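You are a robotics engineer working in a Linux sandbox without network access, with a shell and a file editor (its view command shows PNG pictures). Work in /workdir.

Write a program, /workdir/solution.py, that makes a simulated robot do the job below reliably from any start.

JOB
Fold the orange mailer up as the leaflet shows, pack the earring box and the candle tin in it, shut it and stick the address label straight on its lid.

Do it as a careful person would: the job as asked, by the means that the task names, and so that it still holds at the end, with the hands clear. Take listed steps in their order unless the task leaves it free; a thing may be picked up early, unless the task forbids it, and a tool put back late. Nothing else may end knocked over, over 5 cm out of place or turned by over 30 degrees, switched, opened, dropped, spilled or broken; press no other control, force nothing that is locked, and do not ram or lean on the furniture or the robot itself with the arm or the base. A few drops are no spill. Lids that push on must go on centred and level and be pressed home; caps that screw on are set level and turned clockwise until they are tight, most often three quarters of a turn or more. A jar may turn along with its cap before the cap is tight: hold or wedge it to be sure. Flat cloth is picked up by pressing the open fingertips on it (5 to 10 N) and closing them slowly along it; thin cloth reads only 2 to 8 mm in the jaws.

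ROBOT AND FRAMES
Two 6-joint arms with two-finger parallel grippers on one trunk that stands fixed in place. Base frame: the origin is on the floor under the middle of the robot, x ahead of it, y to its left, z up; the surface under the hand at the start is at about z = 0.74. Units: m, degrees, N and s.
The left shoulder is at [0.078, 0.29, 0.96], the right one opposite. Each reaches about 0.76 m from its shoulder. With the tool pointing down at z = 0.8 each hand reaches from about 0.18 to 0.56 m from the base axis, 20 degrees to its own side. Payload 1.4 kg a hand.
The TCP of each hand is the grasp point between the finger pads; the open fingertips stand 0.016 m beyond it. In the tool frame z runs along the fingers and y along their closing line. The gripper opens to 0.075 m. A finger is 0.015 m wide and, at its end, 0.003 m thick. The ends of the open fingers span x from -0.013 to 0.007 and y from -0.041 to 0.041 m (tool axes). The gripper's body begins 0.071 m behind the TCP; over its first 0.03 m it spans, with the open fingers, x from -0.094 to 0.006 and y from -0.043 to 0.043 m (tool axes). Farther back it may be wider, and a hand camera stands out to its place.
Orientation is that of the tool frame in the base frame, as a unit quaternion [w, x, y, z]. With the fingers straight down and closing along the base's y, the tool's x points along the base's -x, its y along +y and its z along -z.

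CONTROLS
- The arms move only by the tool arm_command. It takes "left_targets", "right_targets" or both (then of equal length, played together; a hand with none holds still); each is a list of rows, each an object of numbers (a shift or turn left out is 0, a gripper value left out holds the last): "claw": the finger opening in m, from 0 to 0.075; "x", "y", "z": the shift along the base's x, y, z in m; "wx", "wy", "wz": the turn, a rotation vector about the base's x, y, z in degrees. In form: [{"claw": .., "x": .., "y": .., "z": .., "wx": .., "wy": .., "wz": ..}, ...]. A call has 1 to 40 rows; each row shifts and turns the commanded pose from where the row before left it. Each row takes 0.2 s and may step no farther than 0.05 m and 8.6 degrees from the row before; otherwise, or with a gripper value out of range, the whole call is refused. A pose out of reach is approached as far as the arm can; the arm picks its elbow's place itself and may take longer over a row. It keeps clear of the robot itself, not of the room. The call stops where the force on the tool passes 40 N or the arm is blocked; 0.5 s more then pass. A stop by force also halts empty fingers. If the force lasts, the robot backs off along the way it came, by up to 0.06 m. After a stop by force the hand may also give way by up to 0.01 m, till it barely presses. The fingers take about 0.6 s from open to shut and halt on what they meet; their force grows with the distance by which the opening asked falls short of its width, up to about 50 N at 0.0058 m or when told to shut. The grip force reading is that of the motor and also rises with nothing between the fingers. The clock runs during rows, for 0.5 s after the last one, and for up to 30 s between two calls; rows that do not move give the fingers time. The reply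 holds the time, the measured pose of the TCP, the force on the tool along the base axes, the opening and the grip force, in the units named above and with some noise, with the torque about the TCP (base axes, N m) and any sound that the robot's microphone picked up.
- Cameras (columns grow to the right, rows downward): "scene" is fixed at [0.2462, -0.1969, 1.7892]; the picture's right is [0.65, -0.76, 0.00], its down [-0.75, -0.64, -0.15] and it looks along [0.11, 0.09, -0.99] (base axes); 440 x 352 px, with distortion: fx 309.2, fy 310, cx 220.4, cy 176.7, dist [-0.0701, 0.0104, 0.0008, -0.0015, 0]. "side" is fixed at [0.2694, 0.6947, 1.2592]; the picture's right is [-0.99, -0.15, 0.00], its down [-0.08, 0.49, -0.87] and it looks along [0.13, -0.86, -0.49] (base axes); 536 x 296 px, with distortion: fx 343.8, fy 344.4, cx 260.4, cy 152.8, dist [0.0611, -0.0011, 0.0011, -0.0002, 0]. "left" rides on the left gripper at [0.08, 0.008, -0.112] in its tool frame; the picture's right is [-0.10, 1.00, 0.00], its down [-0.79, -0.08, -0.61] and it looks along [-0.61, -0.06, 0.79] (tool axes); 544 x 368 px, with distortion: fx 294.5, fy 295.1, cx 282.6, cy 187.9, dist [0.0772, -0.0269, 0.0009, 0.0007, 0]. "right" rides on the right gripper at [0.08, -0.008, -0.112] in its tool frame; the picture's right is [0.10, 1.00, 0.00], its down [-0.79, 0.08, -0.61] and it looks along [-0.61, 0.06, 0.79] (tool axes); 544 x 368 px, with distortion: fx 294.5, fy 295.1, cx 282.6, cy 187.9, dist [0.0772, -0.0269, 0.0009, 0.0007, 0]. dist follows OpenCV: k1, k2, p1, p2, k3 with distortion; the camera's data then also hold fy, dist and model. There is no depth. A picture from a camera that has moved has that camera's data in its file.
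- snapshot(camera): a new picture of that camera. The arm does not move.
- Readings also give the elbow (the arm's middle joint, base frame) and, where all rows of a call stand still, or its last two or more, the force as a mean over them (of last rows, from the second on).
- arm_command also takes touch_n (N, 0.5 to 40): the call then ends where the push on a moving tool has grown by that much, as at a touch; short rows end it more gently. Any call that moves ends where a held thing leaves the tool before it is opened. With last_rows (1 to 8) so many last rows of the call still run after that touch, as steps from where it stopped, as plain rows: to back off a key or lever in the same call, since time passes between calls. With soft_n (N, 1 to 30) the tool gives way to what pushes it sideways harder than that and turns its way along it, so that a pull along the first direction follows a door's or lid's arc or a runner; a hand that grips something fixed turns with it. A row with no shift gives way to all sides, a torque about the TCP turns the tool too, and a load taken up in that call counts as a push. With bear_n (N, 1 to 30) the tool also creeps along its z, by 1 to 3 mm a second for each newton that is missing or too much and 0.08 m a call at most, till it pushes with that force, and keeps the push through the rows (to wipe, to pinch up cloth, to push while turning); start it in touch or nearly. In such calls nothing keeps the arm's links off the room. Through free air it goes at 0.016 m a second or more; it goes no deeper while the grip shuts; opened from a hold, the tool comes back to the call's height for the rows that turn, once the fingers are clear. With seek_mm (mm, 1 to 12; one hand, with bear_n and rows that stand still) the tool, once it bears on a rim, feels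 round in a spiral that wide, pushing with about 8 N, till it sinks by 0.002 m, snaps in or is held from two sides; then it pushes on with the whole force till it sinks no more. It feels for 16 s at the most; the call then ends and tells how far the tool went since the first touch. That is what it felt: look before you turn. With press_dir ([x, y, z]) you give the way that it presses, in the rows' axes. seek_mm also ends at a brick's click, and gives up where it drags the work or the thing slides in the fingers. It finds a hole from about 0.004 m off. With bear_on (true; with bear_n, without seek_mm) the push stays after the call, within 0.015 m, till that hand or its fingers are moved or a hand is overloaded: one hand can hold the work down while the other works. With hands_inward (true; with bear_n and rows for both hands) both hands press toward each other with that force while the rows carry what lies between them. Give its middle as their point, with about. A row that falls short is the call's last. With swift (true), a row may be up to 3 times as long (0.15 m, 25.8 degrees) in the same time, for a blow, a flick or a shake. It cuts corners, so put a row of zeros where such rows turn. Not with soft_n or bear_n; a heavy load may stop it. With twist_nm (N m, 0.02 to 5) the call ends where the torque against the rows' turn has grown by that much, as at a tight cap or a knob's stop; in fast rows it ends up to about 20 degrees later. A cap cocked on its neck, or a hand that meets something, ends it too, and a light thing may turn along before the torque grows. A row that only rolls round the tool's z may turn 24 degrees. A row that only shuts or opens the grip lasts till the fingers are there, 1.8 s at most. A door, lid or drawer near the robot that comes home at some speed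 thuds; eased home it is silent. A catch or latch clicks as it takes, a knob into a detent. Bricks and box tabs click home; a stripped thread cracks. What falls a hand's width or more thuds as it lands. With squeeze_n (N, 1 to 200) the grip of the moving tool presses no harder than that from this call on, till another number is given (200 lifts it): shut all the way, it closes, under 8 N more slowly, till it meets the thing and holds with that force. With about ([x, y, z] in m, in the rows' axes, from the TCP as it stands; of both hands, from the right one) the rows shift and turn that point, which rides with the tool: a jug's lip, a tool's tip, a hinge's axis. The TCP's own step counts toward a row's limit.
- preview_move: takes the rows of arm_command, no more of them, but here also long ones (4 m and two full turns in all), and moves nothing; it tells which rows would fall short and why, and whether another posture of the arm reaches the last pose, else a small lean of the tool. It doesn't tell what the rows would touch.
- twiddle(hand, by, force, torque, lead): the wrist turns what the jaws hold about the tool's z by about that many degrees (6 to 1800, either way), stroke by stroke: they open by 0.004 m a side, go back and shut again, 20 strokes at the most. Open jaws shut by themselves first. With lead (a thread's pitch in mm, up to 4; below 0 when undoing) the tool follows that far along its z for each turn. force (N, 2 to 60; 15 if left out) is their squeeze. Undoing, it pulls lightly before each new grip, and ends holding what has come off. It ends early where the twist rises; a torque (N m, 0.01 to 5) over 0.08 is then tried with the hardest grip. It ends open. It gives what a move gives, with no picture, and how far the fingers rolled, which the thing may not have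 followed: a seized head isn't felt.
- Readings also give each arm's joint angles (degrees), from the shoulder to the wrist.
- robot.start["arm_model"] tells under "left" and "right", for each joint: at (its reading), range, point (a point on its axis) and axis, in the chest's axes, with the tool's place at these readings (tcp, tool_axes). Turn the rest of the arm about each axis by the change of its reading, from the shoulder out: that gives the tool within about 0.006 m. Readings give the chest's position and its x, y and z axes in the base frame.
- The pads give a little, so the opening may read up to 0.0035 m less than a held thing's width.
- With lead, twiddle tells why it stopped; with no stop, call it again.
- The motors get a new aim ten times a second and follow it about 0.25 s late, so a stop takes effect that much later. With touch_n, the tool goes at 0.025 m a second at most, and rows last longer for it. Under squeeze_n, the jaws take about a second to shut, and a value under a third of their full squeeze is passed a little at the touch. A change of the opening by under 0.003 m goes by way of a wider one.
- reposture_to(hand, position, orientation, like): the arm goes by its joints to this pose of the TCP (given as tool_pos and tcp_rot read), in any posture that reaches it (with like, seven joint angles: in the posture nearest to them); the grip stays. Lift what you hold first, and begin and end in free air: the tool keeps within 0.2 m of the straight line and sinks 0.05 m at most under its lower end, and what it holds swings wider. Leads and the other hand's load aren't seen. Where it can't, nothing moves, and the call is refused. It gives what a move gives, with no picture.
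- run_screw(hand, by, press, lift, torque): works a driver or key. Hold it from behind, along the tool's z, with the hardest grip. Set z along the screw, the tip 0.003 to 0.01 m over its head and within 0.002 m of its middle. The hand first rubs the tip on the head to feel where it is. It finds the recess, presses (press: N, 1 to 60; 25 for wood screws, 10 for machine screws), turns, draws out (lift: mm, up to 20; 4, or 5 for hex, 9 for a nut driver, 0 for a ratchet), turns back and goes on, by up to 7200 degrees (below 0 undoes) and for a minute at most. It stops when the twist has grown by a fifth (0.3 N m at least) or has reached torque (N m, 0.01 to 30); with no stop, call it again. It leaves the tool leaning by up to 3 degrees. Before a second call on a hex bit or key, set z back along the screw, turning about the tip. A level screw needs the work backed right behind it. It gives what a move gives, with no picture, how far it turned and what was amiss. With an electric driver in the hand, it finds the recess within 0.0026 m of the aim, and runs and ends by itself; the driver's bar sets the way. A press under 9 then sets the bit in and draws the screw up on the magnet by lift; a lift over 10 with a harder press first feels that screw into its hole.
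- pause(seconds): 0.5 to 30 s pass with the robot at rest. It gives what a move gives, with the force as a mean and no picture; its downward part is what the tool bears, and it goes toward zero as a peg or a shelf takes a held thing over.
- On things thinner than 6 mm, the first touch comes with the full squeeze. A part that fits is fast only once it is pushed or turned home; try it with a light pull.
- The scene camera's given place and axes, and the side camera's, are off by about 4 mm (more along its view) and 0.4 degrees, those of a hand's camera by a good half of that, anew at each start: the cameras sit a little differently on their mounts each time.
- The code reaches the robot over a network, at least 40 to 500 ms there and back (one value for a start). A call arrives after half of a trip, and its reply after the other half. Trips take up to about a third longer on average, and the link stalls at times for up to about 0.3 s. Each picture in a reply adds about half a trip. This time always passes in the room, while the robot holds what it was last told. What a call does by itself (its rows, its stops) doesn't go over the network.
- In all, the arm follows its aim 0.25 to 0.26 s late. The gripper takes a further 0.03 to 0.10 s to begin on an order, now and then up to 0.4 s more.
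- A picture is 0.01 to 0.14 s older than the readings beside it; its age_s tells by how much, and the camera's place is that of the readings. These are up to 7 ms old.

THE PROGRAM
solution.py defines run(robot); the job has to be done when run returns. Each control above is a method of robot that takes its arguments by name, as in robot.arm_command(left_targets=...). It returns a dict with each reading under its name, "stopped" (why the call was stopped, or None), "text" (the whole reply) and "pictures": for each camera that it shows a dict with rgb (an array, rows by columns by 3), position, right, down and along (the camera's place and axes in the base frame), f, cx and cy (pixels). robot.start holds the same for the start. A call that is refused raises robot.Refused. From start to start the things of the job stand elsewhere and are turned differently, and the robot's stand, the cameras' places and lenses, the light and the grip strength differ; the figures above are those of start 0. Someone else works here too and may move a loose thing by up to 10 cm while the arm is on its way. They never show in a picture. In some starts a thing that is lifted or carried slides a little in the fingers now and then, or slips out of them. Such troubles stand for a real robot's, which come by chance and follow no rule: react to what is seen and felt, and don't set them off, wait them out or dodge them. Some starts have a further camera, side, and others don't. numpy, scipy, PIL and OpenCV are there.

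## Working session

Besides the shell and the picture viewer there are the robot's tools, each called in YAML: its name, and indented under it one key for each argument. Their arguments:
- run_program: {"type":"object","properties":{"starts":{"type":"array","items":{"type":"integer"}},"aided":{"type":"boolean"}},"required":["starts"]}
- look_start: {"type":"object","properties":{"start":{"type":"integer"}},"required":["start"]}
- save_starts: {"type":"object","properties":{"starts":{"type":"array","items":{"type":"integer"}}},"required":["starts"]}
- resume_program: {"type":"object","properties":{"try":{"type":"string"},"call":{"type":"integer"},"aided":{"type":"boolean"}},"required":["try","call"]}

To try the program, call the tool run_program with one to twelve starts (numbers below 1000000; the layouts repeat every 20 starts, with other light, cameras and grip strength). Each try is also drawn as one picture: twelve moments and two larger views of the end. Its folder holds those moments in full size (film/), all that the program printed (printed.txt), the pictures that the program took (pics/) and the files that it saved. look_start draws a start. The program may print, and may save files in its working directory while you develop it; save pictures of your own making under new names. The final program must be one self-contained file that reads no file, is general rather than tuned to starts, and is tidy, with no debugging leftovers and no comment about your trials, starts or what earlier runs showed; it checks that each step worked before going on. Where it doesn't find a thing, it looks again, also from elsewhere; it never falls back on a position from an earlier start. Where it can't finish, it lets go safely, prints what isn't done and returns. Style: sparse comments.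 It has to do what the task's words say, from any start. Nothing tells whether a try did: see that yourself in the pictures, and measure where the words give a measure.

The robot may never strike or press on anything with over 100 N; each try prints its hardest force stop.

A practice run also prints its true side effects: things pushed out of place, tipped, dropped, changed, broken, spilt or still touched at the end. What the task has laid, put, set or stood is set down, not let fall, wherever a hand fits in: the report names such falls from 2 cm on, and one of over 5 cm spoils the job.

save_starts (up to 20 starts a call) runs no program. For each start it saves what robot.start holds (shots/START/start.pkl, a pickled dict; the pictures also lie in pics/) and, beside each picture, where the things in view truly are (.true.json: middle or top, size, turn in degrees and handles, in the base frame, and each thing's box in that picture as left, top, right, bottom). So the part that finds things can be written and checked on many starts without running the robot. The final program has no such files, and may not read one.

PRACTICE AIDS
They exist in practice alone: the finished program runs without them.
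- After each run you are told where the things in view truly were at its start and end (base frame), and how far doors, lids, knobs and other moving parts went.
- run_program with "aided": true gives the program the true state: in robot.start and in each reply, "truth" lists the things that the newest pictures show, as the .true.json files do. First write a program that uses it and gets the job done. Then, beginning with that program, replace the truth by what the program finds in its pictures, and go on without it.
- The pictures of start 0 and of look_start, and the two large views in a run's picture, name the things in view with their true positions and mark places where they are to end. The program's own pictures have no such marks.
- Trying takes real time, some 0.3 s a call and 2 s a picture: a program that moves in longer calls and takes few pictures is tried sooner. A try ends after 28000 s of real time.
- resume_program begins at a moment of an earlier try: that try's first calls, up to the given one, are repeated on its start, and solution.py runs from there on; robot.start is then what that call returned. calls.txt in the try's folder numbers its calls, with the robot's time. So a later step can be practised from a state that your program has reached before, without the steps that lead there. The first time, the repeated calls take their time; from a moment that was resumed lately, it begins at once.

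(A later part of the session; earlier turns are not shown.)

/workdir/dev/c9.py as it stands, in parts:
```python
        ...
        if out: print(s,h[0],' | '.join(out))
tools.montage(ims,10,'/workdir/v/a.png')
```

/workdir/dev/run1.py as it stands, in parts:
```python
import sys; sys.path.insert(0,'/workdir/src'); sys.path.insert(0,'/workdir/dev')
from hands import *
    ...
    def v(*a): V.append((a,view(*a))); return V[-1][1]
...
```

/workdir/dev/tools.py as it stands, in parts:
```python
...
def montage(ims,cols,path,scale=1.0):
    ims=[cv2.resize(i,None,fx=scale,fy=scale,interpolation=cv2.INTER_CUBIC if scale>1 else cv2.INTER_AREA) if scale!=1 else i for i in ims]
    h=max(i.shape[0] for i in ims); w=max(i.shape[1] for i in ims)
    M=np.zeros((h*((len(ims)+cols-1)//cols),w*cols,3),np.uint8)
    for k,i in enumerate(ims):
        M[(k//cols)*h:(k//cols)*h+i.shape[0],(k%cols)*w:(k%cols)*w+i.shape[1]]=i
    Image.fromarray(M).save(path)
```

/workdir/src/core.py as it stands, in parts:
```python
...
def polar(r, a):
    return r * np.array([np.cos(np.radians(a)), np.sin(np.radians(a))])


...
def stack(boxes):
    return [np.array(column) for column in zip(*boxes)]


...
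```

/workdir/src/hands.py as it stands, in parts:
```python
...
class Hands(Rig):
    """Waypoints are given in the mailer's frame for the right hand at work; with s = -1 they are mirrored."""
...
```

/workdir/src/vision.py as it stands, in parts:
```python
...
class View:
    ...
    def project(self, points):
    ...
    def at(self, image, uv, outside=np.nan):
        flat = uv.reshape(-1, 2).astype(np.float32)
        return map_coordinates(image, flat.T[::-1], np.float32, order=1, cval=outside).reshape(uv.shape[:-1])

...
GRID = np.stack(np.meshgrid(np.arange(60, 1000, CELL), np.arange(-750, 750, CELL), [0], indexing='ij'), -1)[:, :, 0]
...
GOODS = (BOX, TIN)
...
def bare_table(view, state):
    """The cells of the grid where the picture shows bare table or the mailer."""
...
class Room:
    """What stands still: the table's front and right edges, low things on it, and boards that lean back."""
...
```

run_program:
  starts: [0,1,2,3,4,5,6,7,8,9]

```text
start 0: the program ran to its end; ended at 88 s after 50 calls; force stops 0; side effects: none; picture: runs/055_start0/film.png
truly, at the start (base frame, m): orange mailer middle [0.478, -0.007, 0.741], turned -167.0 degrees; earring box middle [0.396, 0.225, 0.748], turned 75.0 degrees; orange mailer inside top [0.479, -0.011, 0.743], turned -167.0 degrees; candle tin middle [0.5, 0.194, 0.748], turned -84.0 degrees; address label middle [0.456, -0.447, 0.815], turned -67.0 degrees; orange mailer right lid wing middle [0.425, -0.184, 0.741], turned to 0.0 degrees (shut 90.0, open 0.0); orange mailer right back ear middle [0.397, -0.108, 0.741], turned to 0.0 degrees (shut 90.0, open 0.0); orange mailer right wall top middle [0.337, -0.041, 0.742], turned to 0.0 degrees (shut 90.0, open 0.0); orange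 mailer right inner wall middle [0.307, -0.048, 0.742], turned to 0.0 degrees (shut 90.0, open 0.0); orange mailer right outer wall middle [0.369, -0.033, 0.742], turned to 0.0 degrees (shut 90.0, open 0.0); orange mailer lid middle [0.516, -0.162, 0.741], turned to -0.0 degrees (shut 90.0, open 0.0); orange mailer right front ear middle [0.36, 0.046, 0.741], turned to -0.0 degrees (shut 90.0, open 0.0); orange mailer back wall middle [0.497, -0.086, 0.741], turned to -0.0 degrees (shut 90.0, open 0.0); orange mailer tuck flap middle [0.533, -0.235, 0.741], turned to 0.0 degrees (shut 90.0, open 0.0); orange mailer front wall middle [0.46, 0.071, 0.741], turned to 0.0 degrees (shut 90.0, open 0.0); orange mailer left lid wing middle [0.606, -0.141, 0.741], turned to 0.0 degrees (shut 90.0, open 0.0)
truly, at the end (base frame, m): orange mailer middle [0.478, -0.007, 0.741], turned -167.0 degrees; earring box middle [0.396, 0.225, 0.748], turned 75.0 degrees; orange mailer inside top [0.479, -0.011, 0.743], turned -167.0 degrees; candle tin middle [0.5, 0.194, 0.748], turned -84.0 degrees; address label middle [0.456, -0.447, 0.815], turned -67.0 degrees; roof bat middle [0.417, 0.425, 0.775], turned -90.0 degrees; chimney middle [0.359, 0.405, 0.76], turned -90.0 degrees; grooved corner post middle [0.475, 0.399, 0.782], turned -90.0 degrees; label feeder middle [0.498, -0.43, 0.777], turned -67.0 degrees; chimney middle [0.359, 0.455, 0.76], turned -90.0 degrees; grooved corner post middle [0.475, 0.443, 0.782], turned -90.0 degrees; orange mailer right lid wing middle [0.425, -0.184, 0.741], turned to 0.0 degrees (shut 90.0, open 0.0); dead tree middle [0.417, 0.51, 0.778], turned -90.0 degrees; post holder middle [0.417, 0.465, 0.747], turned -90.0 degrees; orange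 mailer tuck flap middle [0.533, -0.235, 0.741], turned to 0.0 degrees (shut 90.0, open 0.0); grooved corner post middle [0.475, 0.487, 0.782], turned -90.0 degrees
truly, parts that move: orange mailer right lid wing turns from 90 (shut) to 0 (open) degrees: 0 at the start, 0 to 0 on the way, 0 at the end; orange mailer right back ear turns from 90 (shut) to 0 (open) degrees: 0 at the start, 0 to 0 on the way, 0 at the end; orange mailer right wall top turns from 90 (shut) to 0 (open) degrees: 0 at the start, 0 to 0 on the way, 0 at the end; orange mailer right inner wall turns from 90 (shut) to 0 (open) degrees: 0 at the start, 0 to 0 on the way, 0 at the end; orange mailer right outer wall turns from 90 (shut) to 0 (open) degrees: 0 at the start, 0 to 0 on the way, 0 at the end; orange mailer lid turns from 90 (shut) to 0 (open) degrees: -0 at the start, -0 to -0 on the way, -0 at the end; orange mailer right front ear turns from 90 (shut) to 0 (open) degrees: -0 at the start, -0 to -0 on the way, -0 at the end; orange mailer back wall turns from 90 (shut) to 0 (open) degrees: -0 at the start, -0 to -0 on the way, -0 at the end
19 views cpu 4 [-4.9  3.6  1. ] [-8.   4.2  0.5] [-7.8  5.4 75.8] [-0.2  2.8  0. ] 207.0 -576.0

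start 1: the program ran to its end; ended at 71 s after 47 calls; force stops 0; side effects: none; picture: runs/055_start1/film.png
truly, at the start (base frame, m): orange mailer middle [0.514, 0.015, 0.741], turned 38.0 degrees; earring box middle [0.492, 0.439, 0.748], turned -172.0 degrees; orange mailer inside top [0.512, 0.019, 0.743], turned 38.0 degrees; candle tin middle [0.51, 0.315, 0.748], turned 132.0 degrees; address label middle [0.574, -0.257, 0.815], turned -78.0 degrees; orange mailer left inner wall middle [0.375, -0.092, 0.741], turned to -0.0 degrees (shut 90.0, open 0.0); orange mailer tuck flap middle [0.371, 0.201, 0.741], turned to -0.0 degrees (shut 90.0, open 0.0); orange mailer left wall top middle [0.4, -0.073, 0.741], turned to -0.0 degrees (shut 90.0, open 0.0); orange mailer left outer wall middle [0.425, -0.053, 0.741], turned to -0.0 degrees (shut 90.0, open 0.0); orange mailer left back ear middle [0.385, 0.016, 0.741], turned to 0.0 degrees (shut 90.0, open 0.0); orange mailer right lid wing middle [0.491, 0.199, 0.741], turned to 0.0 degrees (shut 90.0, open 0.0); orange mailer lid middle [0.417, 0.142, 0.741], turned to -0.0 degrees (shut 90.0, open 0.0); orange mailer left front ear middle [0.482, -0.11, 0.741], turned to -0.0 degrees (shut 90.0, open 0.0); orange mailer left lid wing middle [0.343, 0.085, 0.741], turned to 0.0 degrees (shut 90.0, open 0.0); orange mailer back wall middle [0.465, 0.079, 0.741], turned to -0.0 degrees (shut 90.0, open 0.0); orange mailer right back ear middle [0.547, 0.14, 0.741], turned to 0.0 degrees (shut 90.0, open 0.0)
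truly, at the end (base frame, m): orange mailer middle [0.514, 0.015, 0.741], turned 38.0 degrees; earring box middle [0.492, 0.439, 0.748], turned -172.0 degrees; orange mailer inside top [0.512, 0.019, 0.743], turned 38.0 degrees; candle tin middle [0.51, 0.315, 0.748], turned 132.0 degrees; address label middle [0.574, -0.257, 0.815], turned -78.0 degrees; orange mailer tuck flap middle [0.371, 0.201, 0.741], turned to -0.0 degrees (shut 90.0, open 0.0); orange mailer left inner wall middle [0.375, -0.092, 0.741], turned to -0.0 degrees (shut 90.0, open 0.0); orange mailer left front ear middle [0.482, -0.11, 0.741], turned to -0.0 degrees (shut 90.0, open 0.0); label feeder middle [0.618, -0.247, 0.777], turned -78.0 degrees; orange mailer left wall top middle [0.4, -0.073, 0.741], turned to -0.0 degrees (shut 90.0, open 0.0); orange mailer left outer wall middle [0.425, -0.053, 0.741], turned to -0.0 degrees (shut 90.0, open 0.0); orange mailer right lid wing middle [0.491, 0.199, 0.741], turned to 0.0 degrees (shut 90.0, open 0.0); orange mailer lid middle [0.417, 0.142, 0.741], turned to -0.0 degrees (shut 90.0, open 0.0); chimney middle [0.459, 0.555, 0.76], turned -90.0 degrees; orange mailer left lid wing middle [0.343, 0.085, 0.741], turned to 0.0 degrees (shut 90.0, open 0.0); roof bat middle [0.517, 0.575, 0.775], turned -90.0 degrees
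truly, parts that move: orange mailer left inner wall turns from 90 (shut) to 0 (open) degrees: -0 at the start, -0 to -0 on the way, -0 at the end; orange mailer tuck flap turns from 90 (shut) to 0 (open) degrees: -0 at the start, -0 to -0 on the way, -0 at the end; orange mailer left wall top turns from 90 (shut) to 0 (open) degrees: -0 at the start, -0 to -0 on the way, -0 at the end; orange mailer left outer wall turns from 90 (shut) to 0 (open) degrees: -0 at the start, -0 to -0 on the way, -0 at the end; orange mailer left back ear turns from 90 (shut) to 0 (open) degrees: 0 at the start, 0 to 0 on the way, 0 at the end; orange mailer right lid wing turns from 90 (shut) to 0 (open) degrees: 0 at the start, 0 to 0 on the way, 0 at the end; orange mailer lid turns from 90 (shut) to 0 (open) degrees: -0 at the start, -0 to -0 on the way, -0 at the end; orange mailer left front ear turns from 90 (shut) to 0 (open) degrees: -0 at the start, -0 to -0 on the way, -0 at the end
18 views cpu 4 [-3.2  0.7 -0.3] [ -4.    2.2 180.6] [  -3.     0.5 -132.4] [-2.8  0.8  0.2] 309.0 -366.0

start 2: the program ran to its end; ended at 64 s after 47 calls; force stops 0; side effects: none; picture: runs/055_start2/film.png
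truly, at the start (base frame, m): orange mailer middle [0.384, 0.085, 0.741], turned -102.0 degrees; earring box middle [0.327, 0.313, 0.748], turned -176.0 degrees; orange mailer inside top [0.388, 0.084, 0.743], turned -102.0 degrees; candle tin middle [0.391, 0.391, 0.748], turned 168.0 degrees; address label middle [0.556, -0.298, 0.815], turned -92.0 degrees; orange mailer right front ear middle [0.285, 0.001, 0.741], turned to -0.0 degrees (shut 90.0, open 0.0); orange mailer left inner wall middle [0.422, 0.257, 0.741], turned to -0.0 degrees (shut 90.0, open 0.0); orange mailer left wall top middle [0.415, 0.226, 0.741], turned to -0.0 degrees (shut 90.0, open 0.0); orange mailer right outer wall middle [0.36, -0.025, 0.741], turned to -0.0 degrees (shut 90.0, open 0.0); orange mailer right wall top middle [0.353, -0.057, 0.741], turned to -0.0 degrees (shut 90.0, open 0.0); orange mailer left front ear middle [0.329, 0.201, 0.741], turned to -0.0 degrees (shut 90.0, open 0.0); orange mailer left outer wall middle [0.408, 0.195, 0.741], turned to -0.0 degrees (shut 90.0, open 0.0); orange mailer right inner wall middle [0.347, -0.088, 0.741], turned to -0.0 degrees (shut 90.0, open 0.0); orange mailer front wall middle [0.306, 0.102, 0.741], turned to 0.0 degrees (shut 90.0, open 0.0); orange mailer left back ear middle [0.483, 0.168, 0.741], turned to 0.0 degrees (shut 90.0, open 0.0); orange mailer right back ear middle [0.44, -0.032, 0.741], turned to 0.0 degrees (shut 90.0, open 0.0)
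truly, at the end (base frame, m): orange mailer middle [0.384, 0.085, 0.741], turned -102.0 degrees; earring box middle [0.327, 0.313, 0.748], turned -176.0 degrees; orange mailer inside top [0.388, 0.084, 0.743], turned -102.0 degrees; candle tin middle [0.391, 0.391, 0.748], turned 168.0 degrees; address label middle [0.556, -0.298, 0.815], turned -92.0 degrees; orange mailer left inner wall middle [0.422, 0.257, 0.741], turned to -0.0 degrees (shut 90.0, open 0.0); orange mailer left wall top middle [0.415, 0.226, 0.741], turned to -0.0 degrees (shut 90.0, open 0.0); orange mailer left front ear middle [0.329, 0.201, 0.741], turned to -0.0 degrees (shut 90.0, open 0.0); orange mailer left outer wall middle [0.408, 0.195, 0.741], turned to -0.0 degrees (shut 90.0, open 0.0); chimney middle [0.409, 0.555, 0.76], turned -90.0 degrees; orange mailer left back ear middle [0.483, 0.168, 0.741], turned to 0.0 degrees (shut 90.0, open 0.0); roof bat middle [0.467, 0.575, 0.775], turned -90.0 degrees; orange mailer right inner wall middle [0.347, -0.088, 0.741], turned to -0.0 degrees (shut 90.0, open 0.0); label feeder middle [0.601, -0.299, 0.777], turned -92.0 degrees; grooved corner post middle [0.525, 0.549, 0.782], turned -90.0 degrees; orange mailer front wall middle [0.306, 0.102, 0.741], turned to 0.0 degrees (shut 90.0, open 0.0)
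truly, parts that move: orange mailer right front ear turns from 90 (shut) to 0 (open) degrees: -0 at the start, -0 to -0 on the way, -0 at the end; orange mailer left inner wall turns from 90 (shut) to 0 (open) degrees: -0 at the start, -0 to -0 on the way, -0 at the end; orange mailer left wall top turns from 90 (shut) to 0 (open) degrees: -0 at the start, -0 to -0 on the way, -0 at the end; orange mailer right outer wall turns from 90 (shut) to 0 (open) degrees: -0 at the start, -0 to -0 on the way, -0 at the end; orange mailer right wall top turns from 90 (shut) to 0 (open) degrees: -0 at the start, -0 to -0 on the way, -0 at the end; orange mailer left front ear turns from 90 (shut) to 0 (open) degrees: -0 at the start, -0 to -0 on the way, -0 at the end; orange mailer left outer wall turns from 90 (shut) to 0 (open) degrees: -0 at the start, -0 to -0 on the way, -0 at the end; orange mailer right inner wall turns from 90 (shut) to 0 (open) degrees: -0 at the start, -0 to -0 on the way, -0 at the end
18 views cpu 5 [ 2.1 -6.  -0.7] [  4.4  -4.2 179.8] [   4.8   -4.5 -165. ] [ 0.2 -7.  -0.3] 261.0 -435.0

start 3: the program ran to its end; ended at 76 s after 60 calls; force stops 0; side effects: none; picture: runs/055_start3/film.png
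truly, at the start (base frame, m): orange mailer middle [0.395, -0.127, 0.741], turned 54.0 degrees; earring box middle [0.526, 0.298, 0.748], turned 3.0 degrees; orange mailer inside top [0.392, -0.125, 0.743], turned 54.0 degrees; candle tin middle [0.352, 0.142, 0.748], turned -50.0 degrees; address label middle [0.501, -0.37, 0.815], turned -57.0 degrees; orange mailer left outer wall middle [0.328, -0.218, 0.741], turned to -0.0 degrees (shut 90.0, open 0.0); orange mailer left wall top middle [0.309, -0.244, 0.741], turned to -0.0 degrees (shut 90.0, open 0.0); orange mailer left back ear middle [0.271, -0.163, 0.741], turned to 0.0 degrees (shut 90.0, open 0.0); orange mailer left front ear middle [0.398, -0.257, 0.741], turned to -0.0 degrees (shut 90.0, open 0.0); orange mailer left inner wall middle [0.291, -0.269, 0.741], turned to 0.0 degrees (shut 90.0, open 0.0); orange mailer back wall middle [0.33, -0.08, 0.741], turned to -0.0 degrees (shut 90.0, open 0.0); orange mailer front wall middle [0.46, -0.175, 0.741], turned to 0.0 degrees (shut 90.0, open 0.0); orange mailer right lid wing middle [0.321, 0.042, 0.741], turned to 0.0 degrees (shut 90.0, open 0.0); orange mailer tuck flap middle [0.206, 0.012, 0.741], turned to -0.0 degrees (shut 90.0, open 0.0); orange mailer left lid wing middle [0.211, -0.108, 0.741], turned to -0.0 degrees (shut 90.0, open 0.0); orange mailer lid middle [0.267, -0.033, 0.741], turned to -0.0 degrees (shut 90.0, open 0.0)
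truly, at the end (base frame, m): orange mailer middle [0.395, -0.127, 0.741], turned 54.0 degrees; earring box middle [0.526, 0.298, 0.748], turned 3.0 degrees; orange mailer inside top [0.392, -0.125, 0.743], turned 54.0 degrees; candle tin middle [0.352, 0.142, 0.748], turned -50.0 degrees; address label middle [0.501, -0.37, 0.815], turned -57.0 degrees; orange mailer right lid wing middle [0.321, 0.042, 0.741], turned to 0.0 degrees (shut 90.0, open 0.0); orange mailer tuck flap middle [0.206, 0.012, 0.741], turned to -0.0 degrees (shut 90.0, open 0.0); orange mailer lid middle [0.267, -0.033, 0.741], turned to -0.0 degrees (shut 90.0, open 0.0); orange mailer right back ear middle [0.392, 0.002, 0.741], turned to 0.0 degrees (shut 90.0, open 0.0); orange mailer left front ear middle [0.398, -0.257, 0.741], turned to -0.0 degrees (shut 90.0, open 0.0); orange mailer left wall top middle [0.309, -0.244, 0.741], turned to -0.0 degrees (shut 90.0, open 0.0); orange mailer left inner wall middle [0.291, -0.269, 0.741], turned to 0.0 degrees (shut 90.0, open 0.0); label feeder middle [0.539, -0.345, 0.777], turned -57.0 degrees; orange mailer left outer wall middle [0.328, -0.218, 0.741], turned to -0.0 degrees (shut 90.0, open 0.0); orange mailer back wall middle [0.33, -0.08, 0.741], turned to -0.0 degrees (shut 90.0, open 0.0); orange mailer left lid wing middle [0.211, -0.108, 0.741], turned to -0.0 degrees (shut 90.0, open 0.0)
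truly, parts that move: orange mailer left outer wall turns from 90 (shut) to 0 (open) degrees: -0 at the start, -0 to -0 on the way, -0 at the end; orange mailer left wall top turns from 90 (shut) to 0 (open) degrees: -0 at the start, -0 to -0 on the way, -0 at the end; orange mailer left back ear turns from 90 (shut) to 0 (open) degrees: 0 at the start, 0 to 0 on the way, 0 at the end; orange mailer left front ear turns from 90 (shut) to 0 (open) degrees: -0 at the start, -0 to -0 on the way, -0 at the end; orange mailer left inner wall turns from 90 (shut) to 0 (open) degrees: 0 at the start, 0 to 0 on the way, 0 at the end; orange mailer back wall turns from 90 (shut) to 0 (open) degrees: -0 at the start, -0 to -0 on the way, -0 at the end; orange mailer front wall turns from 90 (shut) to 0 (open) degrees: 0 at the start, 0 to 0 on the way, 0 at the end; orange mailer right lid wing turns from 90 (shut) to 0 (open) degrees: 0 at the start, 0 to 0 on the way, 0 at the end
23 views cpu 5 [ 4.   0.1 -0.3] [ 4.5  0.8 -0.3] [ 7.3  2.3 68.8] [ 4.5  1.3 -0.6] 60.0 -528.0

start 4: the program ran to its end; ended at 63 s after 47 calls; force stops 0; side effects: none; picture: runs/055_start4/film.png
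truly, at the start (base frame, m): orange mailer middle [0.487, -0.067, 0.741], turned -65.0 degrees; earring box middle [0.509, 0.159, 0.748], turned -143.0 degrees; orange mailer inside top [0.491, -0.065, 0.743], turned -65.0 degrees; candle tin middle [0.5, 0.27, 0.748], turned -48.0 degrees; address label middle [0.563, -0.369, 0.815], turned -68.0 degrees; orange mailer front wall middle [0.415, -0.101, 0.741], turned to 0.0 degrees (shut 90.0, open 0.0); orange mailer left front ear middle [0.372, -0.008, 0.741], turned to -0.0 degrees (shut 90.0, open 0.0); orange mailer right front ear middle [0.46, -0.193, 0.741], turned to -0.0 degrees (shut 90.0, open 0.0); orange mailer left inner wall middle [0.412, 0.093, 0.741], turned to -0.0 degrees (shut 90.0, open 0.0); orange mailer left outer wall middle [0.439, 0.035, 0.741], turned to -0.0 degrees (shut 90.0, open 0.0); orange mailer left wall top middle [0.425, 0.064, 0.741], turned to -0.0 degrees (shut 90.0, open 0.0); orange mailer right outer wall middle [0.535, -0.168, 0.741], turned to -0.0 degrees (shut 90.0, open 0.0); orange mailer right wall top middle [0.549, -0.198, 0.741], turned to -0.0 degrees (shut 90.0, open 0.0); orange mailer back wall middle [0.56, -0.032, 0.741], turned to -0.0 degrees (shut 90.0, open 0.0); orange mailer left back ear middle [0.515, 0.06, 0.741], turned to 0.0 degrees (shut 90.0, open 0.0); orange mailer right inner wall middle [0.563, -0.226, 0.741], turned to -0.0 degrees (shut 90.0, open 0.0)
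truly, at the end (base frame, m): orange mailer middle [0.487, -0.067, 0.741], turned -65.0 degrees; earring box middle [0.509, 0.159, 0.748], turned -143.0 degrees; orange mailer inside top [0.491, -0.065, 0.743], turned -65.0 degrees; candle tin middle [0.5, 0.27, 0.748], turned -48.0 degrees; address label middle [0.563, -0.369, 0.815], turned -68.0 degrees; chimney middle [0.459, 0.455, 0.76], turned -90.0 degrees; roof bat middle [0.517, 0.475, 0.775], turned -90.0 degrees; orange mailer right front ear middle [0.46, -0.193, 0.741], turned to -0.0 degrees (shut 90.0, open 0.0); chimney middle [0.459, 0.505, 0.76], turned -90.0 degrees; grooved corner post middle [0.575, 0.449, 0.782], turned -90.0 degrees; label feeder middle [0.605, -0.352, 0.777], turned -68.0 degrees; orange mailer right inner wall middle [0.563, -0.226, 0.741], turned to -0.0 degrees (shut 90.0, open 0.0); orange mailer right wall top middle [0.549, -0.198, 0.741], turned to -0.0 degrees (shut 90.0, open 0.0); orange mailer right outer wall middle [0.535, -0.168, 0.741], turned to -0.0 degrees (shut 90.0, open 0.0); orange mailer front wall middle [0.415, -0.101, 0.741], turned to 0.0 degrees (shut 90.0, open 0.0); gravestone middle [0.459, 0.57, 0.766], turned -90.0 degrees
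truly, parts that move: orange mailer front wall turns from 90 (shut) to 0 (open) degrees: 0 at the start, 0 to 0 on the way, 0 at the end; orange mailer left front ear turns from 90 (shut) to 0 (open) degrees: -0 at the start, -0 to -0 on the way, -0 at the end; orange mailer right front ear turns from 90 (shut) to 0 (open) degrees: -0 at the start, -0 to -0 on the way, -0 at the end; orange mailer left inner wall turns from 90 (shut) to 0 (open) degrees: -0 at the start, -0 to -0 on the way, -0 at the end; orange mailer left outer wall turns from 90 (shut) to 0 (open) degrees: -0 at the start, -0 to -0 on the way, -0 at the end; orange mailer left wall top turns from 90 (shut) to 0 (open) degrees: -0 at the start, -0 to -0 on the way, -0 at the end; orange mailer right outer wall turns from 90 (shut) to 0 (open) degrees: -0 at the start, -0 to -0 on the way, -0 at the end; orange mailer right wall top turns from 90 (shut) to 0 (open) degrees: -0 at the start, -0 to -0 on the way, -0 at the end
18 views cpu 4 [ 5.6 -2.9  0.2] [  6.7  -2.5 179.3] [ 8.  -3.3 50.2] [ 4.7 -4.  -0.8] 315.0 -534.0

start 5: the program ran to its end; ended at 59 s after 47 calls; force stops 0; side effects: none; picture: runs/055_start5/film.png
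truly, at the start (base frame, m): orange mailer middle [0.326, -0.079, 0.741], turned -56.0 degrees; earring box middle [0.432, 0.186, 0.748], turned 62.0 degrees; orange mailer inside top [0.329, -0.076, 0.743], turned -56.0 degrees; candle tin middle [0.411, 0.35, 0.748], turned 77.0 degrees; address label middle [0.332, -0.368, 0.815], turned -114.0 degrees; orange mailer left back ear middle [0.334, 0.051, 0.741], turned to 0.0 degrees (shut 90.0, open 0.0); orange mailer left inner wall middle [0.227, 0.067, 0.741], turned to -0.0 degrees (shut 90.0, open 0.0); orange mailer left wall top middle [0.244, 0.041, 0.741], turned to -0.0 degrees (shut 90.0, open 0.0); orange mailer left lid wing middle [0.406, 0.088, 0.741], turned to 0.0 degrees (shut 90.0, open 0.0); orange mailer left outer wall middle [0.263, 0.014, 0.741], turned to -0.0 degrees (shut 90.0, open 0.0); orange mailer front wall middle [0.26, -0.124, 0.741], turned to 0.0 degrees (shut 90.0, open 0.0); orange mailer right front ear middle [0.318, -0.208, 0.741], turned to -0.0 degrees (shut 90.0, open 0.0); orange mailer right outer wall middle [0.389, -0.172, 0.741], turned to -0.0 degrees (shut 90.0, open 0.0); orange mailer back wall middle [0.393, -0.033, 0.741], turned to -0.0 degrees (shut 90.0, open 0.0); orange mailer right wall top middle [0.407, -0.198, 0.741], turned to -0.0 degrees (shut 90.0, open 0.0); orange mailer lid middle [0.458, 0.011, 0.741], turned to -0.0 degrees (shut 90.0, open 0.0)
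truly, at the end (base frame, m): orange mailer middle [0.326, -0.079, 0.741], turned -56.0 degrees; earring box middle [0.432, 0.186, 0.748], turned 62.0 degrees; orange mailer inside top [0.329, -0.076, 0.743], turned -56.0 degrees; candle tin middle [0.411, 0.35, 0.748], turned 77.0 degrees; address label middle [0.332, -0.368, 0.815], turned -114.0 degrees; label feeder middle [0.374, -0.386, 0.777], turned -114.0 degrees; chimney middle [0.359, 0.455, 0.76], turned -90.0 degrees; roof bat middle [0.417, 0.475, 0.775], turned -90.0 degrees; grooved corner post middle [0.475, 0.449, 0.782], turned -90.0 degrees; orange mailer right inner wall middle [0.425, -0.224, 0.741], turned to -0.0 degrees (shut 90.0, open 0.0); orange mailer right wall top middle [0.407, -0.198, 0.741], turned to -0.0 degrees (shut 90.0, open 0.0); orange mailer right front ear middle [0.318, -0.208, 0.741], turned to -0.0 degrees (shut 90.0, open 0.0); chimney middle [0.359, 0.505, 0.76], turned -90.0 degrees; grooved corner post middle [0.475, 0.493, 0.782], turned -90.0 degrees; orange mailer right outer wall middle [0.389, -0.172, 0.741], turned to -0.0 degrees (shut 90.0, open 0.0); orange mailer left lid wing middle [0.406, 0.088, 0.741], turned to 0.0 degrees (shut 90.0, open 0.0)
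truly, parts that move: orange mailer left back ear turns from 90 (shut) to 0 (open) degrees: 0 at the start, 0 to 0 on the way, 0 at the end; orange mailer left inner wall turns from 90 (shut) to 0 (open) degrees: -0 at the start, -0 to -0 on the way, -0 at the end; orange mailer left wall top turns from 90 (shut) to 0 (open) degrees: -0 at the start, -0 to -0 on the way, -0 at the end; orange mailer left lid wing turns from 90 (shut) to 0 (open) degrees: 0 at the start, 0 to 0 on the way, 0 at the end; orange mailer left outer wall turns from 90 (shut) to 0 (open) degrees: -0 at the start, -0 to -0 on the way, -0 at the end; orange mailer front wall turns from 90 (shut) to 0 (open) degrees: 0 at the start, 0 to 0 on the way, 0 at the end; orange mailer right front ear turns from 90 (shut) to 0 (open) degrees: -0 at the start, -0 to -0 on the way, -0 at the end; orange mailer right outer wall turns from 90 (shut) to 0 (open) degrees: -0 at the start, -0 to -0 on the way, -0 at the end
18 views cpu 4 [ 3.  -1.2  0.3] [ 2.3 -1.5  0.2] [  3.3  -1.3 -79.4] [ 3.3 -1.7  0.4] 213.0 -531.0

start 6: the program ran to its end; ended at 62 s after 48 calls; force stops 0; side effects: none; picture: runs/055_start6/film.png
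truly, at the start (base frame, m): orange mailer middle [0.348, 0.02, 0.741], turned -101.0 degrees; earring box middle [0.346, 0.303, 0.748], turned 72.0 degrees; orange mailer inside top [0.351, 0.019, 0.743], turned -101.0 degrees; candle tin middle [0.461, 0.278, 0.748], turned 61.0 degrees; address label middle [0.534, -0.235, 0.815], turned -52.0 degrees; chimney middle [0.359, 0.555, 0.76], turned -90.0 degrees; orange mailer right front ear middle [0.251, -0.066, 0.741], turned to -0.0 degrees (shut 90.0, open 0.0); chimney middle [0.359, 0.605, 0.76], turned -90.0 degrees; roof bat middle [0.417, 0.575, 0.775], turned -90.0 degrees; orange mailer right outer wall middle [0.327, -0.09, 0.741], turned to -0.0 degrees (shut 90.0, open 0.0); orange mailer right wall top middle [0.321, -0.122, 0.741], turned to -0.0 degrees (shut 90.0, open 0.0); orange mailer right inner wall middle [0.315, -0.153, 0.741], turned to -0.0 degrees (shut 90.0, open 0.0); orange mailer front wall middle [0.269, 0.035, 0.741], turned to 0.0 degrees (shut 90.0, open 0.0); gravestone middle [0.359, 0.67, 0.766], turned -90.0 degrees; orange mailer right back ear middle [0.406, -0.095, 0.741], turned to 0.0 degrees (shut 90.0, open 0.0); grooved corner post middle [0.475, 0.549, 0.782], turned -90.0 degrees
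truly, at the end (base frame, m): orange mailer middle [0.348, 0.02, 0.741], turned -101.0 degrees; earring box middle [0.346, 0.303, 0.748], turned 72.0 degrees; orange mailer inside top [0.351, 0.019, 0.743], turned -101.0 degrees; candle tin middle [0.461, 0.278, 0.748], turned 61.0 degrees; address label middle [0.534, -0.235, 0.815], turned -52.0 degrees; orange mailer left inner wall middle [0.38, 0.193, 0.741], turned to -0.0 degrees (shut 90.0, open 0.0); orange mailer left wall top middle [0.374, 0.163, 0.741], turned to -0.0 degrees (shut 90.0, open 0.0); orange mailer right inner wall middle [0.315, -0.153, 0.741], turned to -0.0 degrees (shut 90.0, open 0.0); label feeder middle [0.57, -0.208, 0.777], turned -52.0 degrees; orange mailer right wall top middle [0.321, -0.122, 0.741], turned to -0.0 degrees (shut 90.0, open 0.0); orange mailer left outer wall middle [0.368, 0.131, 0.741], turned to -0.0 degrees (shut 90.0, open 0.0); roof bat middle [0.417, 0.575, 0.775], turned -90.0 degrees; grooved corner post middle [0.475, 0.549, 0.782], turned -90.0 degrees; orange mailer right back ear middle [0.406, -0.095, 0.741], turned to 0.0 degrees (shut 90.0, open 0.0); orange mailer left front ear middle [0.289, 0.135, 0.741], turned to -0.0 degrees (shut 90.0, open 0.0); orange mailer right outer wall middle [0.327, -0.09, 0.741], turned to -0.0 degrees (shut 90.0, open 0.0)
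truly, parts that move: orange mailer right front ear turns from 90 (shut) to 0 (open) degrees: -0 at the start, -0 to -0 on the way, -0 at the end; orange mailer right outer wall turns from 90 (shut) to 0 (open) degrees: -0 at the start, -0 to -0 on the way, -0 at the end; orange mailer right wall top turns from 90 (shut) to 0 (open) degrees: -0 at the start, -0 to -0 on the way, -0 at the end; orange mailer right inner wall turns from 90 (shut) to 0 (open) degrees: -0 at the start, -0 to -0 on the way, -0 at the end; orange mailer front wall turns from 90 (shut) to 0 (open) degrees: 0 at the start, 0 to 0 on the way, 0 at the end; orange mailer right back ear turns from 90 (shut) to 0 (open) degrees: 0 at the start, 0 to 0 on the way, 0 at the end; orange mailer left front ear turns from 90 (shut) to 0 (open) degrees: -0 at the start, -0 to -0 on the way, -0 at the end; orange mailer left inner wall turns from 90 (shut) to 0 (open) degrees: -0 at the start, -0 to -0 on the way, -0 at the end
18 views cpu 4 [-6.4  2.1  0.5] [-4.9  2.1  0.8] [ -4.6   1.7 -64.6] [-4.3  2.6 -0.3] 207.0 -426.0

start 7: the program ran to its end; ended at 68 s after 48 calls; force stops 0; side effects: none; picture: runs/055_start7/film.png
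truly, at the start (base frame, m): orange mailer middle [0.339, -0.036, 0.741], turned -99.0 degrees; earring box middle [0.455, 0.224, 0.748], turned 114.0 degrees; orange mailer inside top [0.343, -0.036, 0.743], turned -99.0 degrees; candle tin middle [0.361, 0.219, 0.748], turned 85.0 degrees; address label middle [0.435, -0.358, 0.815], turned -76.0 degrees; gravestone middle [0.359, 0.52, 0.766], turned -90.0 degrees; dead tree middle [0.417, 0.51, 0.778], turned -90.0 degrees; chimney middle [0.359, 0.455, 0.76], turned -90.0 degrees; roof bat middle [0.417, 0.425, 0.775], turned -90.0 degrees; chimney middle [0.359, 0.405, 0.76], turned -90.0 degrees; grooved corner post middle [0.475, 0.531, 0.782], turned -90.0 degrees; grooved corner post middle [0.475, 0.487, 0.782], turned -90.0 degrees; post holder middle [0.417, 0.465, 0.747], turned -90.0 degrees; grooved corner post middle [0.475, 0.443, 0.782], turned -90.0 degrees; grooved corner post middle [0.475, 0.399, 0.782], turned -90.0 degrees; orange mailer right front ear middle [0.245, -0.124, 0.741], turned to -0.0 degrees (shut 90.0, open 0.0)
truly, at the end (base frame, m): orange mailer middle [0.339, -0.036, 0.741], turned -99.0 degrees; earring box middle [0.455, 0.224, 0.748], turned 114.0 degrees; orange mailer inside top [0.343, -0.036, 0.743], turned -99.0 degrees; candle tin middle [0.361, 0.219, 0.748], turned 85.0 degrees; address label middle [0.435, -0.358, 0.815], turned -76.0 degrees; roof bat middle [0.417, 0.425, 0.775], turned -90.0 degrees; chimney middle [0.359, 0.405, 0.76], turned -90.0 degrees; grooved corner post middle [0.475, 0.399, 0.782], turned -90.0 degrees; chimney middle [0.359, 0.455, 0.76], turned -90.0 degrees; label feeder middle [0.479, -0.347, 0.777], turned -76.0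 degrees; grooved corner post middle [0.475, 0.443, 0.782], turned -90.0 degrees; post holder middle [0.417, 0.465, 0.747], turned -90.0 degrees; dead tree middle [0.417, 0.51, 0.778], turned -90.0 degrees; grooved corner post middle [0.475, 0.487, 0.782], turned -90.0 degrees; gravestone middle [0.359, 0.52, 0.766], turned -90.0 degrees; orange mailer right inner wall middle [0.31, -0.21, 0.741], turned to -0.0 degrees (shut 90.0, open 0.0)
truly, parts that move: orange mailer right front ear turns from 90 (shut) to 0 (open) degrees: -0 at the start, -0 to -0 on the way, -0 at the end; orange mailer front wall turns from 90 (shut) to 0 (open) degrees: 0 at the start, 0 to 0 on the way, 0 at the end; orange mailer right outer wall turns from 90 (shut) to 0 (open) degrees: -0 at the start, -0 to -0 on the way, -0 at the end; orange mailer right wall top turns from 90 (shut) to 0 (open) degrees: -0 at the start, -0 to -0 on the way, -0 at the end; orange mailer right inner wall turns from 90 (shut) to 0 (open) degrees: -0 at the start, -0 to -0 on the way, -0 at the end; orange mailer right back ear turns from 90 (shut) to 0 (open) degrees: 0 at the start, 0 to 0 on the way, 0 at the end; orange mailer left front ear turns from 90 (shut) to 0 (open) degrees: -0 at the start, -0 to -0 on the way, -0 at the end; orange mailer back wall turns from 90 (shut) to 0 (open) degrees: -0 at the start, -0 to -0 on the way, -0 at the end
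18 views cpu 5 [ 3.9  3.2 -0.2] [4.2 5.8 0.2] [  3.7   4.3 -85.5] [5.1 3.8 0.6] 216.0 -573.0

start 8: the program ran to its end; ended at 67 s after 47 calls; force stops 0; side effects: none; picture: runs/055_start8/film.png
truly, at the start (base frame, m): orange mailer middle [0.375, -0.06, 0.741], turned -86.0 degrees; earring box middle [0.475, 0.165, 0.748], turned 147.0 degrees; orange mailer inside top [0.379, -0.06, 0.743], turned -86.0 degrees; candle tin middle [0.529, 0.257, 0.748], turned 33.0 degrees; address label middle [0.5, -0.362, 0.815], turned -108.0 degrees; orange mailer right front ear middle [0.303, -0.168, 0.741], turned to -0.0 degrees (shut 90.0, open 0.0); orange mailer front wall middle [0.295, -0.066, 0.741], turned to 0.0 degrees (shut 90.0, open 0.0); orange mailer right outer wall middle [0.383, -0.172, 0.741], turned to -0.0 degrees (shut 90.0, open 0.0); chimney middle [0.409, 0.455, 0.76], turned -90.0 degrees; orange mailer right wall top middle [0.385, -0.204, 0.741], turned to -0.0 degrees (shut 90.0, open 0.0); chimney middle [0.409, 0.505, 0.76], turned -90.0 degrees; orange mailer right inner wall middle [0.388, -0.236, 0.741], turned to -0.0 degrees (shut 90.0, open 0.0); roof bat middle [0.467, 0.475, 0.775], turned -90.0 degrees; gravestone middle [0.409, 0.57, 0.766], turned -90.0 degrees; orange mailer right back ear middle [0.461, -0.156, 0.741], turned to 0.0 degrees (shut 90.0, open 0.0); orange mailer left front ear middle [0.289, 0.037, 0.741], turned to -0.0 degrees (shut 90.0, open 0.0)
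truly, at the end (base frame, m): orange mailer middle [0.375, -0.06, 0.741], turned -86.0 degrees; earring box middle [0.475, 0.165, 0.748], turned 147.0 degrees; orange mailer inside top [0.379, -0.06, 0.743], turned -86.0 degrees; candle tin middle [0.529, 0.257, 0.748], turned 33.0 degrees; address label middle [0.5, -0.362, 0.815], turned -108.0 degrees; orange mailer right inner wall middle [0.388, -0.236, 0.741], turned to -0.0 degrees (shut 90.0, open 0.0); orange mailer right wall top middle [0.385, -0.204, 0.741], turned to -0.0 degrees (shut 90.0, open 0.0); label feeder middle [0.543, -0.376, 0.777], turned -108.0 degrees; chimney middle [0.409, 0.455, 0.76], turned -90.0 degrees; orange mailer right outer wall middle [0.383, -0.172, 0.741], turned to -0.0 degrees (shut 90.0, open 0.0); roof bat middle [0.467, 0.475, 0.775], turned -90.0 degrees; orange mailer right front ear middle [0.303, -0.168, 0.741], turned to -0.0 degrees (shut 90.0, open 0.0); chimney middle [0.409, 0.505, 0.76], turned -90.0 degrees; orange mailer right back ear middle [0.461, -0.156, 0.741], turned to 0.0 degrees (shut 90.0, open 0.0); grooved corner post middle [0.525, 0.449, 0.782], turned -90.0 degrees; grooved corner post middle [0.525, 0.493, 0.782], turned -90.0 degrees
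truly, parts that move: orange mailer right front ear turns from 90 (shut) to 0 (open) degrees: -0 at the start, -0 to -0 on the way, -0 at the end; orange mailer front wall turns from 90 (shut) to 0 (open) degrees: 0 at the start, 0 to 0 on the way, 0 at the end; orange mailer right outer wall turns from 90 (shut) to 0 (open) degrees: -0 at the start, -0 to -0 on the way, -0 at the end; orange mailer right wall top turns from 90 (shut) to 0 (open) degrees: -0 at the start, -0 to -0 on the way, -0 at the end; orange mailer right inner wall turns from 90 (shut) to 0 (open) degrees: -0 at the start, -0 to -0 on the way, -0 at the end; orange mailer right back ear turns from 90 (shut) to 0 (open) degrees: 0 at the start, 0 to 0 on the way, 0 at the end; orange mailer left front ear turns from 90 (shut) to 0 (open) degrees: -0 at the start, -0 to -0 on the way, -0 at the end; orange mailer left inner wall turns from 90 (shut) to 0 (open) degrees: -0 at the start, -0 to -0 on the way, -0 at the end
18 views cpu 4 [-2.7  0.5  0.3] [-3.   0.9  0.9] [ -3.    1.5 -35.9] [-1.3 -0.5  0. ] 258.0 -525.0

start 9: the program ran to its end; ended at 82 s after 50 calls; force stops 0; side effects: none; picture: runs/055_start9/film.png
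truly, at the start (base frame, m): orange mailer middle [0.498, -0.19, 0.741], turned 43.0 degrees; earring box middle [0.601, 0.15, 0.748], turned -114.0 degrees; orange mailer inside top [0.496, -0.187, 0.743], turned 43.0 degrees; candle tin middle [0.68, 0.036, 0.748], turned 120.0 degrees; address label middle [0.633, -0.391, 0.815], turned -123.0 degrees; orange mailer left back ear middle [0.37, -0.203, 0.741], turned to 0.0 degrees (shut 90.0, open 0.0); orange mailer left inner wall middle [0.37, -0.311, 0.741], turned to -0.0 degrees (shut 90.0, open 0.0); orange mailer left wall top middle [0.393, -0.29, 0.741], turned to -0.0 degrees (shut 90.0, open 0.0); orange mailer left lid wing middle [0.321, -0.138, 0.741], turned to 0.0 degrees (shut 90.0, open 0.0); orange mailer left outer wall middle [0.416, -0.268, 0.741], turned to -0.0 degrees (shut 90.0, open 0.0); orange mailer back wall middle [0.443, -0.132, 0.741], turned to -0.0 degrees (shut 90.0, open 0.0); orange mailer left front ear middle [0.478, -0.318, 0.741], turned to -0.0 degrees (shut 90.0, open 0.0); orange mailer lid middle [0.389, -0.074, 0.741], turned to -0.0 degrees (shut 90.0, open 0.0); chimney middle [0.509, 0.405, 0.76], turned -90.0 degrees; chimney middle [0.509, 0.455, 0.76], turned -90.0 degrees; gravestone middle [0.509, 0.52, 0.766], turned -90.0 degrees
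truly, at the end (base frame, m): orange mailer middle [0.498, -0.19, 0.741], turned 43.0 degrees; earring box middle [0.601, 0.15, 0.748], turned -114.0 degrees; orange mailer inside top [0.496, -0.187, 0.743], turned 43.0 degrees; candle tin middle [0.68, 0.036, 0.748], turned 120.0 degrees; address label middle [0.633, -0.391, 0.815], turned -123.0 degrees; orange mailer left wall top middle [0.393, -0.29, 0.741], turned to -0.0 degrees (shut 90.0, open 0.0); orange mailer left inner wall middle [0.37, -0.311, 0.741], turned to -0.0 degrees (shut 90.0, open 0.0); orange mailer left outer wall middle [0.416, -0.268, 0.741], turned to -0.0 degrees (shut 90.0, open 0.0); chimney middle [0.509, 0.405, 0.76], turned -90.0 degrees; orange mailer left front ear middle [0.478, -0.318, 0.741], turned to -0.0 degrees (shut 90.0, open 0.0); orange mailer left back ear middle [0.37, -0.203, 0.741], turned to 0.0 degrees (shut 90.0, open 0.0); chimney middle [0.509, 0.455, 0.76], turned -90.0 degrees; roof bat middle [0.567, 0.425, 0.775], turned -90.0 degrees; orange mailer front wall middle [0.553, -0.249, 0.741], turned to 0.0 degrees (shut 90.0, open 0.0); orange mailer left lid wing middle [0.321, -0.138, 0.741], turned to 0.0 degrees (shut 90.0, open 0.0); orange mailer back wall middle [0.443, -0.132, 0.741], turned to -0.0 degrees (shut 90.0, open 0.0)
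truly, parts that move: orange mailer left back ear turns from 90 (shut) to 0 (open) degrees: 0 at the start, 0 to 0 on the way, 0 at the end; orange mailer left inner wall turns from 90 (shut) to 0 (open) degrees: -0 at the start, -0 to -0 on the way, -0 at the end; orange mailer left wall top turns from 90 (shut) to 0 (open) degrees: -0 at the start, -0 to -0 on the way, -0 at the end; orange mailer left lid wing turns from 90 (shut) to 0 (open) degrees: 0 at the start, 0 to 0 on the way, 0 at the end; orange mailer left outer wall turns from 90 (shut) to 0 (open) degrees: -0 at the start, -0 to -0 on the way, -0 at the end; orange mailer back wall turns from 90 (shut) to 0 (open) degrees: -0 at the start, -0 to -0 on the way, -0 at the end; orange mailer left front ear turns from 90 (shut) to 0 (open) degrees: -0 at the start, -0 to -0 on the way, -0 at the end; orange mailer lid turns from 90 (shut) to 0 (open) degrees: -0 at the start, -0 to -0 on the way, -0 at the end
19 views cpu 4 [-1.6 -4.5  0. ] [  0.2  -4.8 179.2] [   1.3   -5.5 -114.5] [-1.8 -6.4 -0.2] 360.0 -582.0
```

```bash
cd /workdir
cd dev; cat > c11.py <<'E'
import sys,pickle,glob; sys.path.insert(0,'/workdir/src')
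from hands import *; import tools
ims=[]
for s in range(10):
    J=pickle.load(open(f'/workdir/runs/055_start{s}/job.pkl','rb')); V=[v for a,v in pickle.load(open(f'/workdir/runs/055_start{s}/views.pkl','rb'))]
    V=[v for v in V[1:] if v.slack[0]==5]+V[-2:] if V[1].slack[0]==5 else [V[0]]
    if len(V)==1: V[0].p,V[0].R=J['scene']
    R=Room(V,J['state'],[J['things'][n] for n in GOODS]) if len(V)>1 or 1 else J['room']; v=V[0]; uv=v.project(GRID); print(s,len(V),R.front,R.right)
    im=np.stack([v.at(v.rgb[...,k],uv,0) for k in range(3)],-1).astype(np.uint8); b=bare_table(v,J['state']); im[b]=im[b]*[.85,1,.85]
    im[R.low==0]=im[R.low==0]*[.5,.5,.7]+[0,0,70]; im[R.tall<=0]=im[R.tall<=0]*[.7,.5,.5]+[70,0,0]; im[int((R.front-60)/3)]=(0,255,0); im[:,int((R.right+750)/3)]=(0,255,0)
    im=np.ascontiguousarray(im[::-1,::-1][20:,30:-30]); cv2.putText(im,str(s),(4,16),0,0.6,(0,0,255),2); ims.append(im)
tools.montage(ims,4,'/workdir/v/a.png',0.9)
E
python c11.py | tr '\n' ';'
```

```text
0 3 207.0 -576.0;1 3 309.0 -366.0;2 3 261.0 -435.0;3 1 60.0 -528.0;4 3 315.0 -534.0;5 3 213.0 -531.0;6 3 207.0 -426.0;7 3 216.0 -573.0;8 3 258.0 -525.0;9 3 360.0 -582.0;
```

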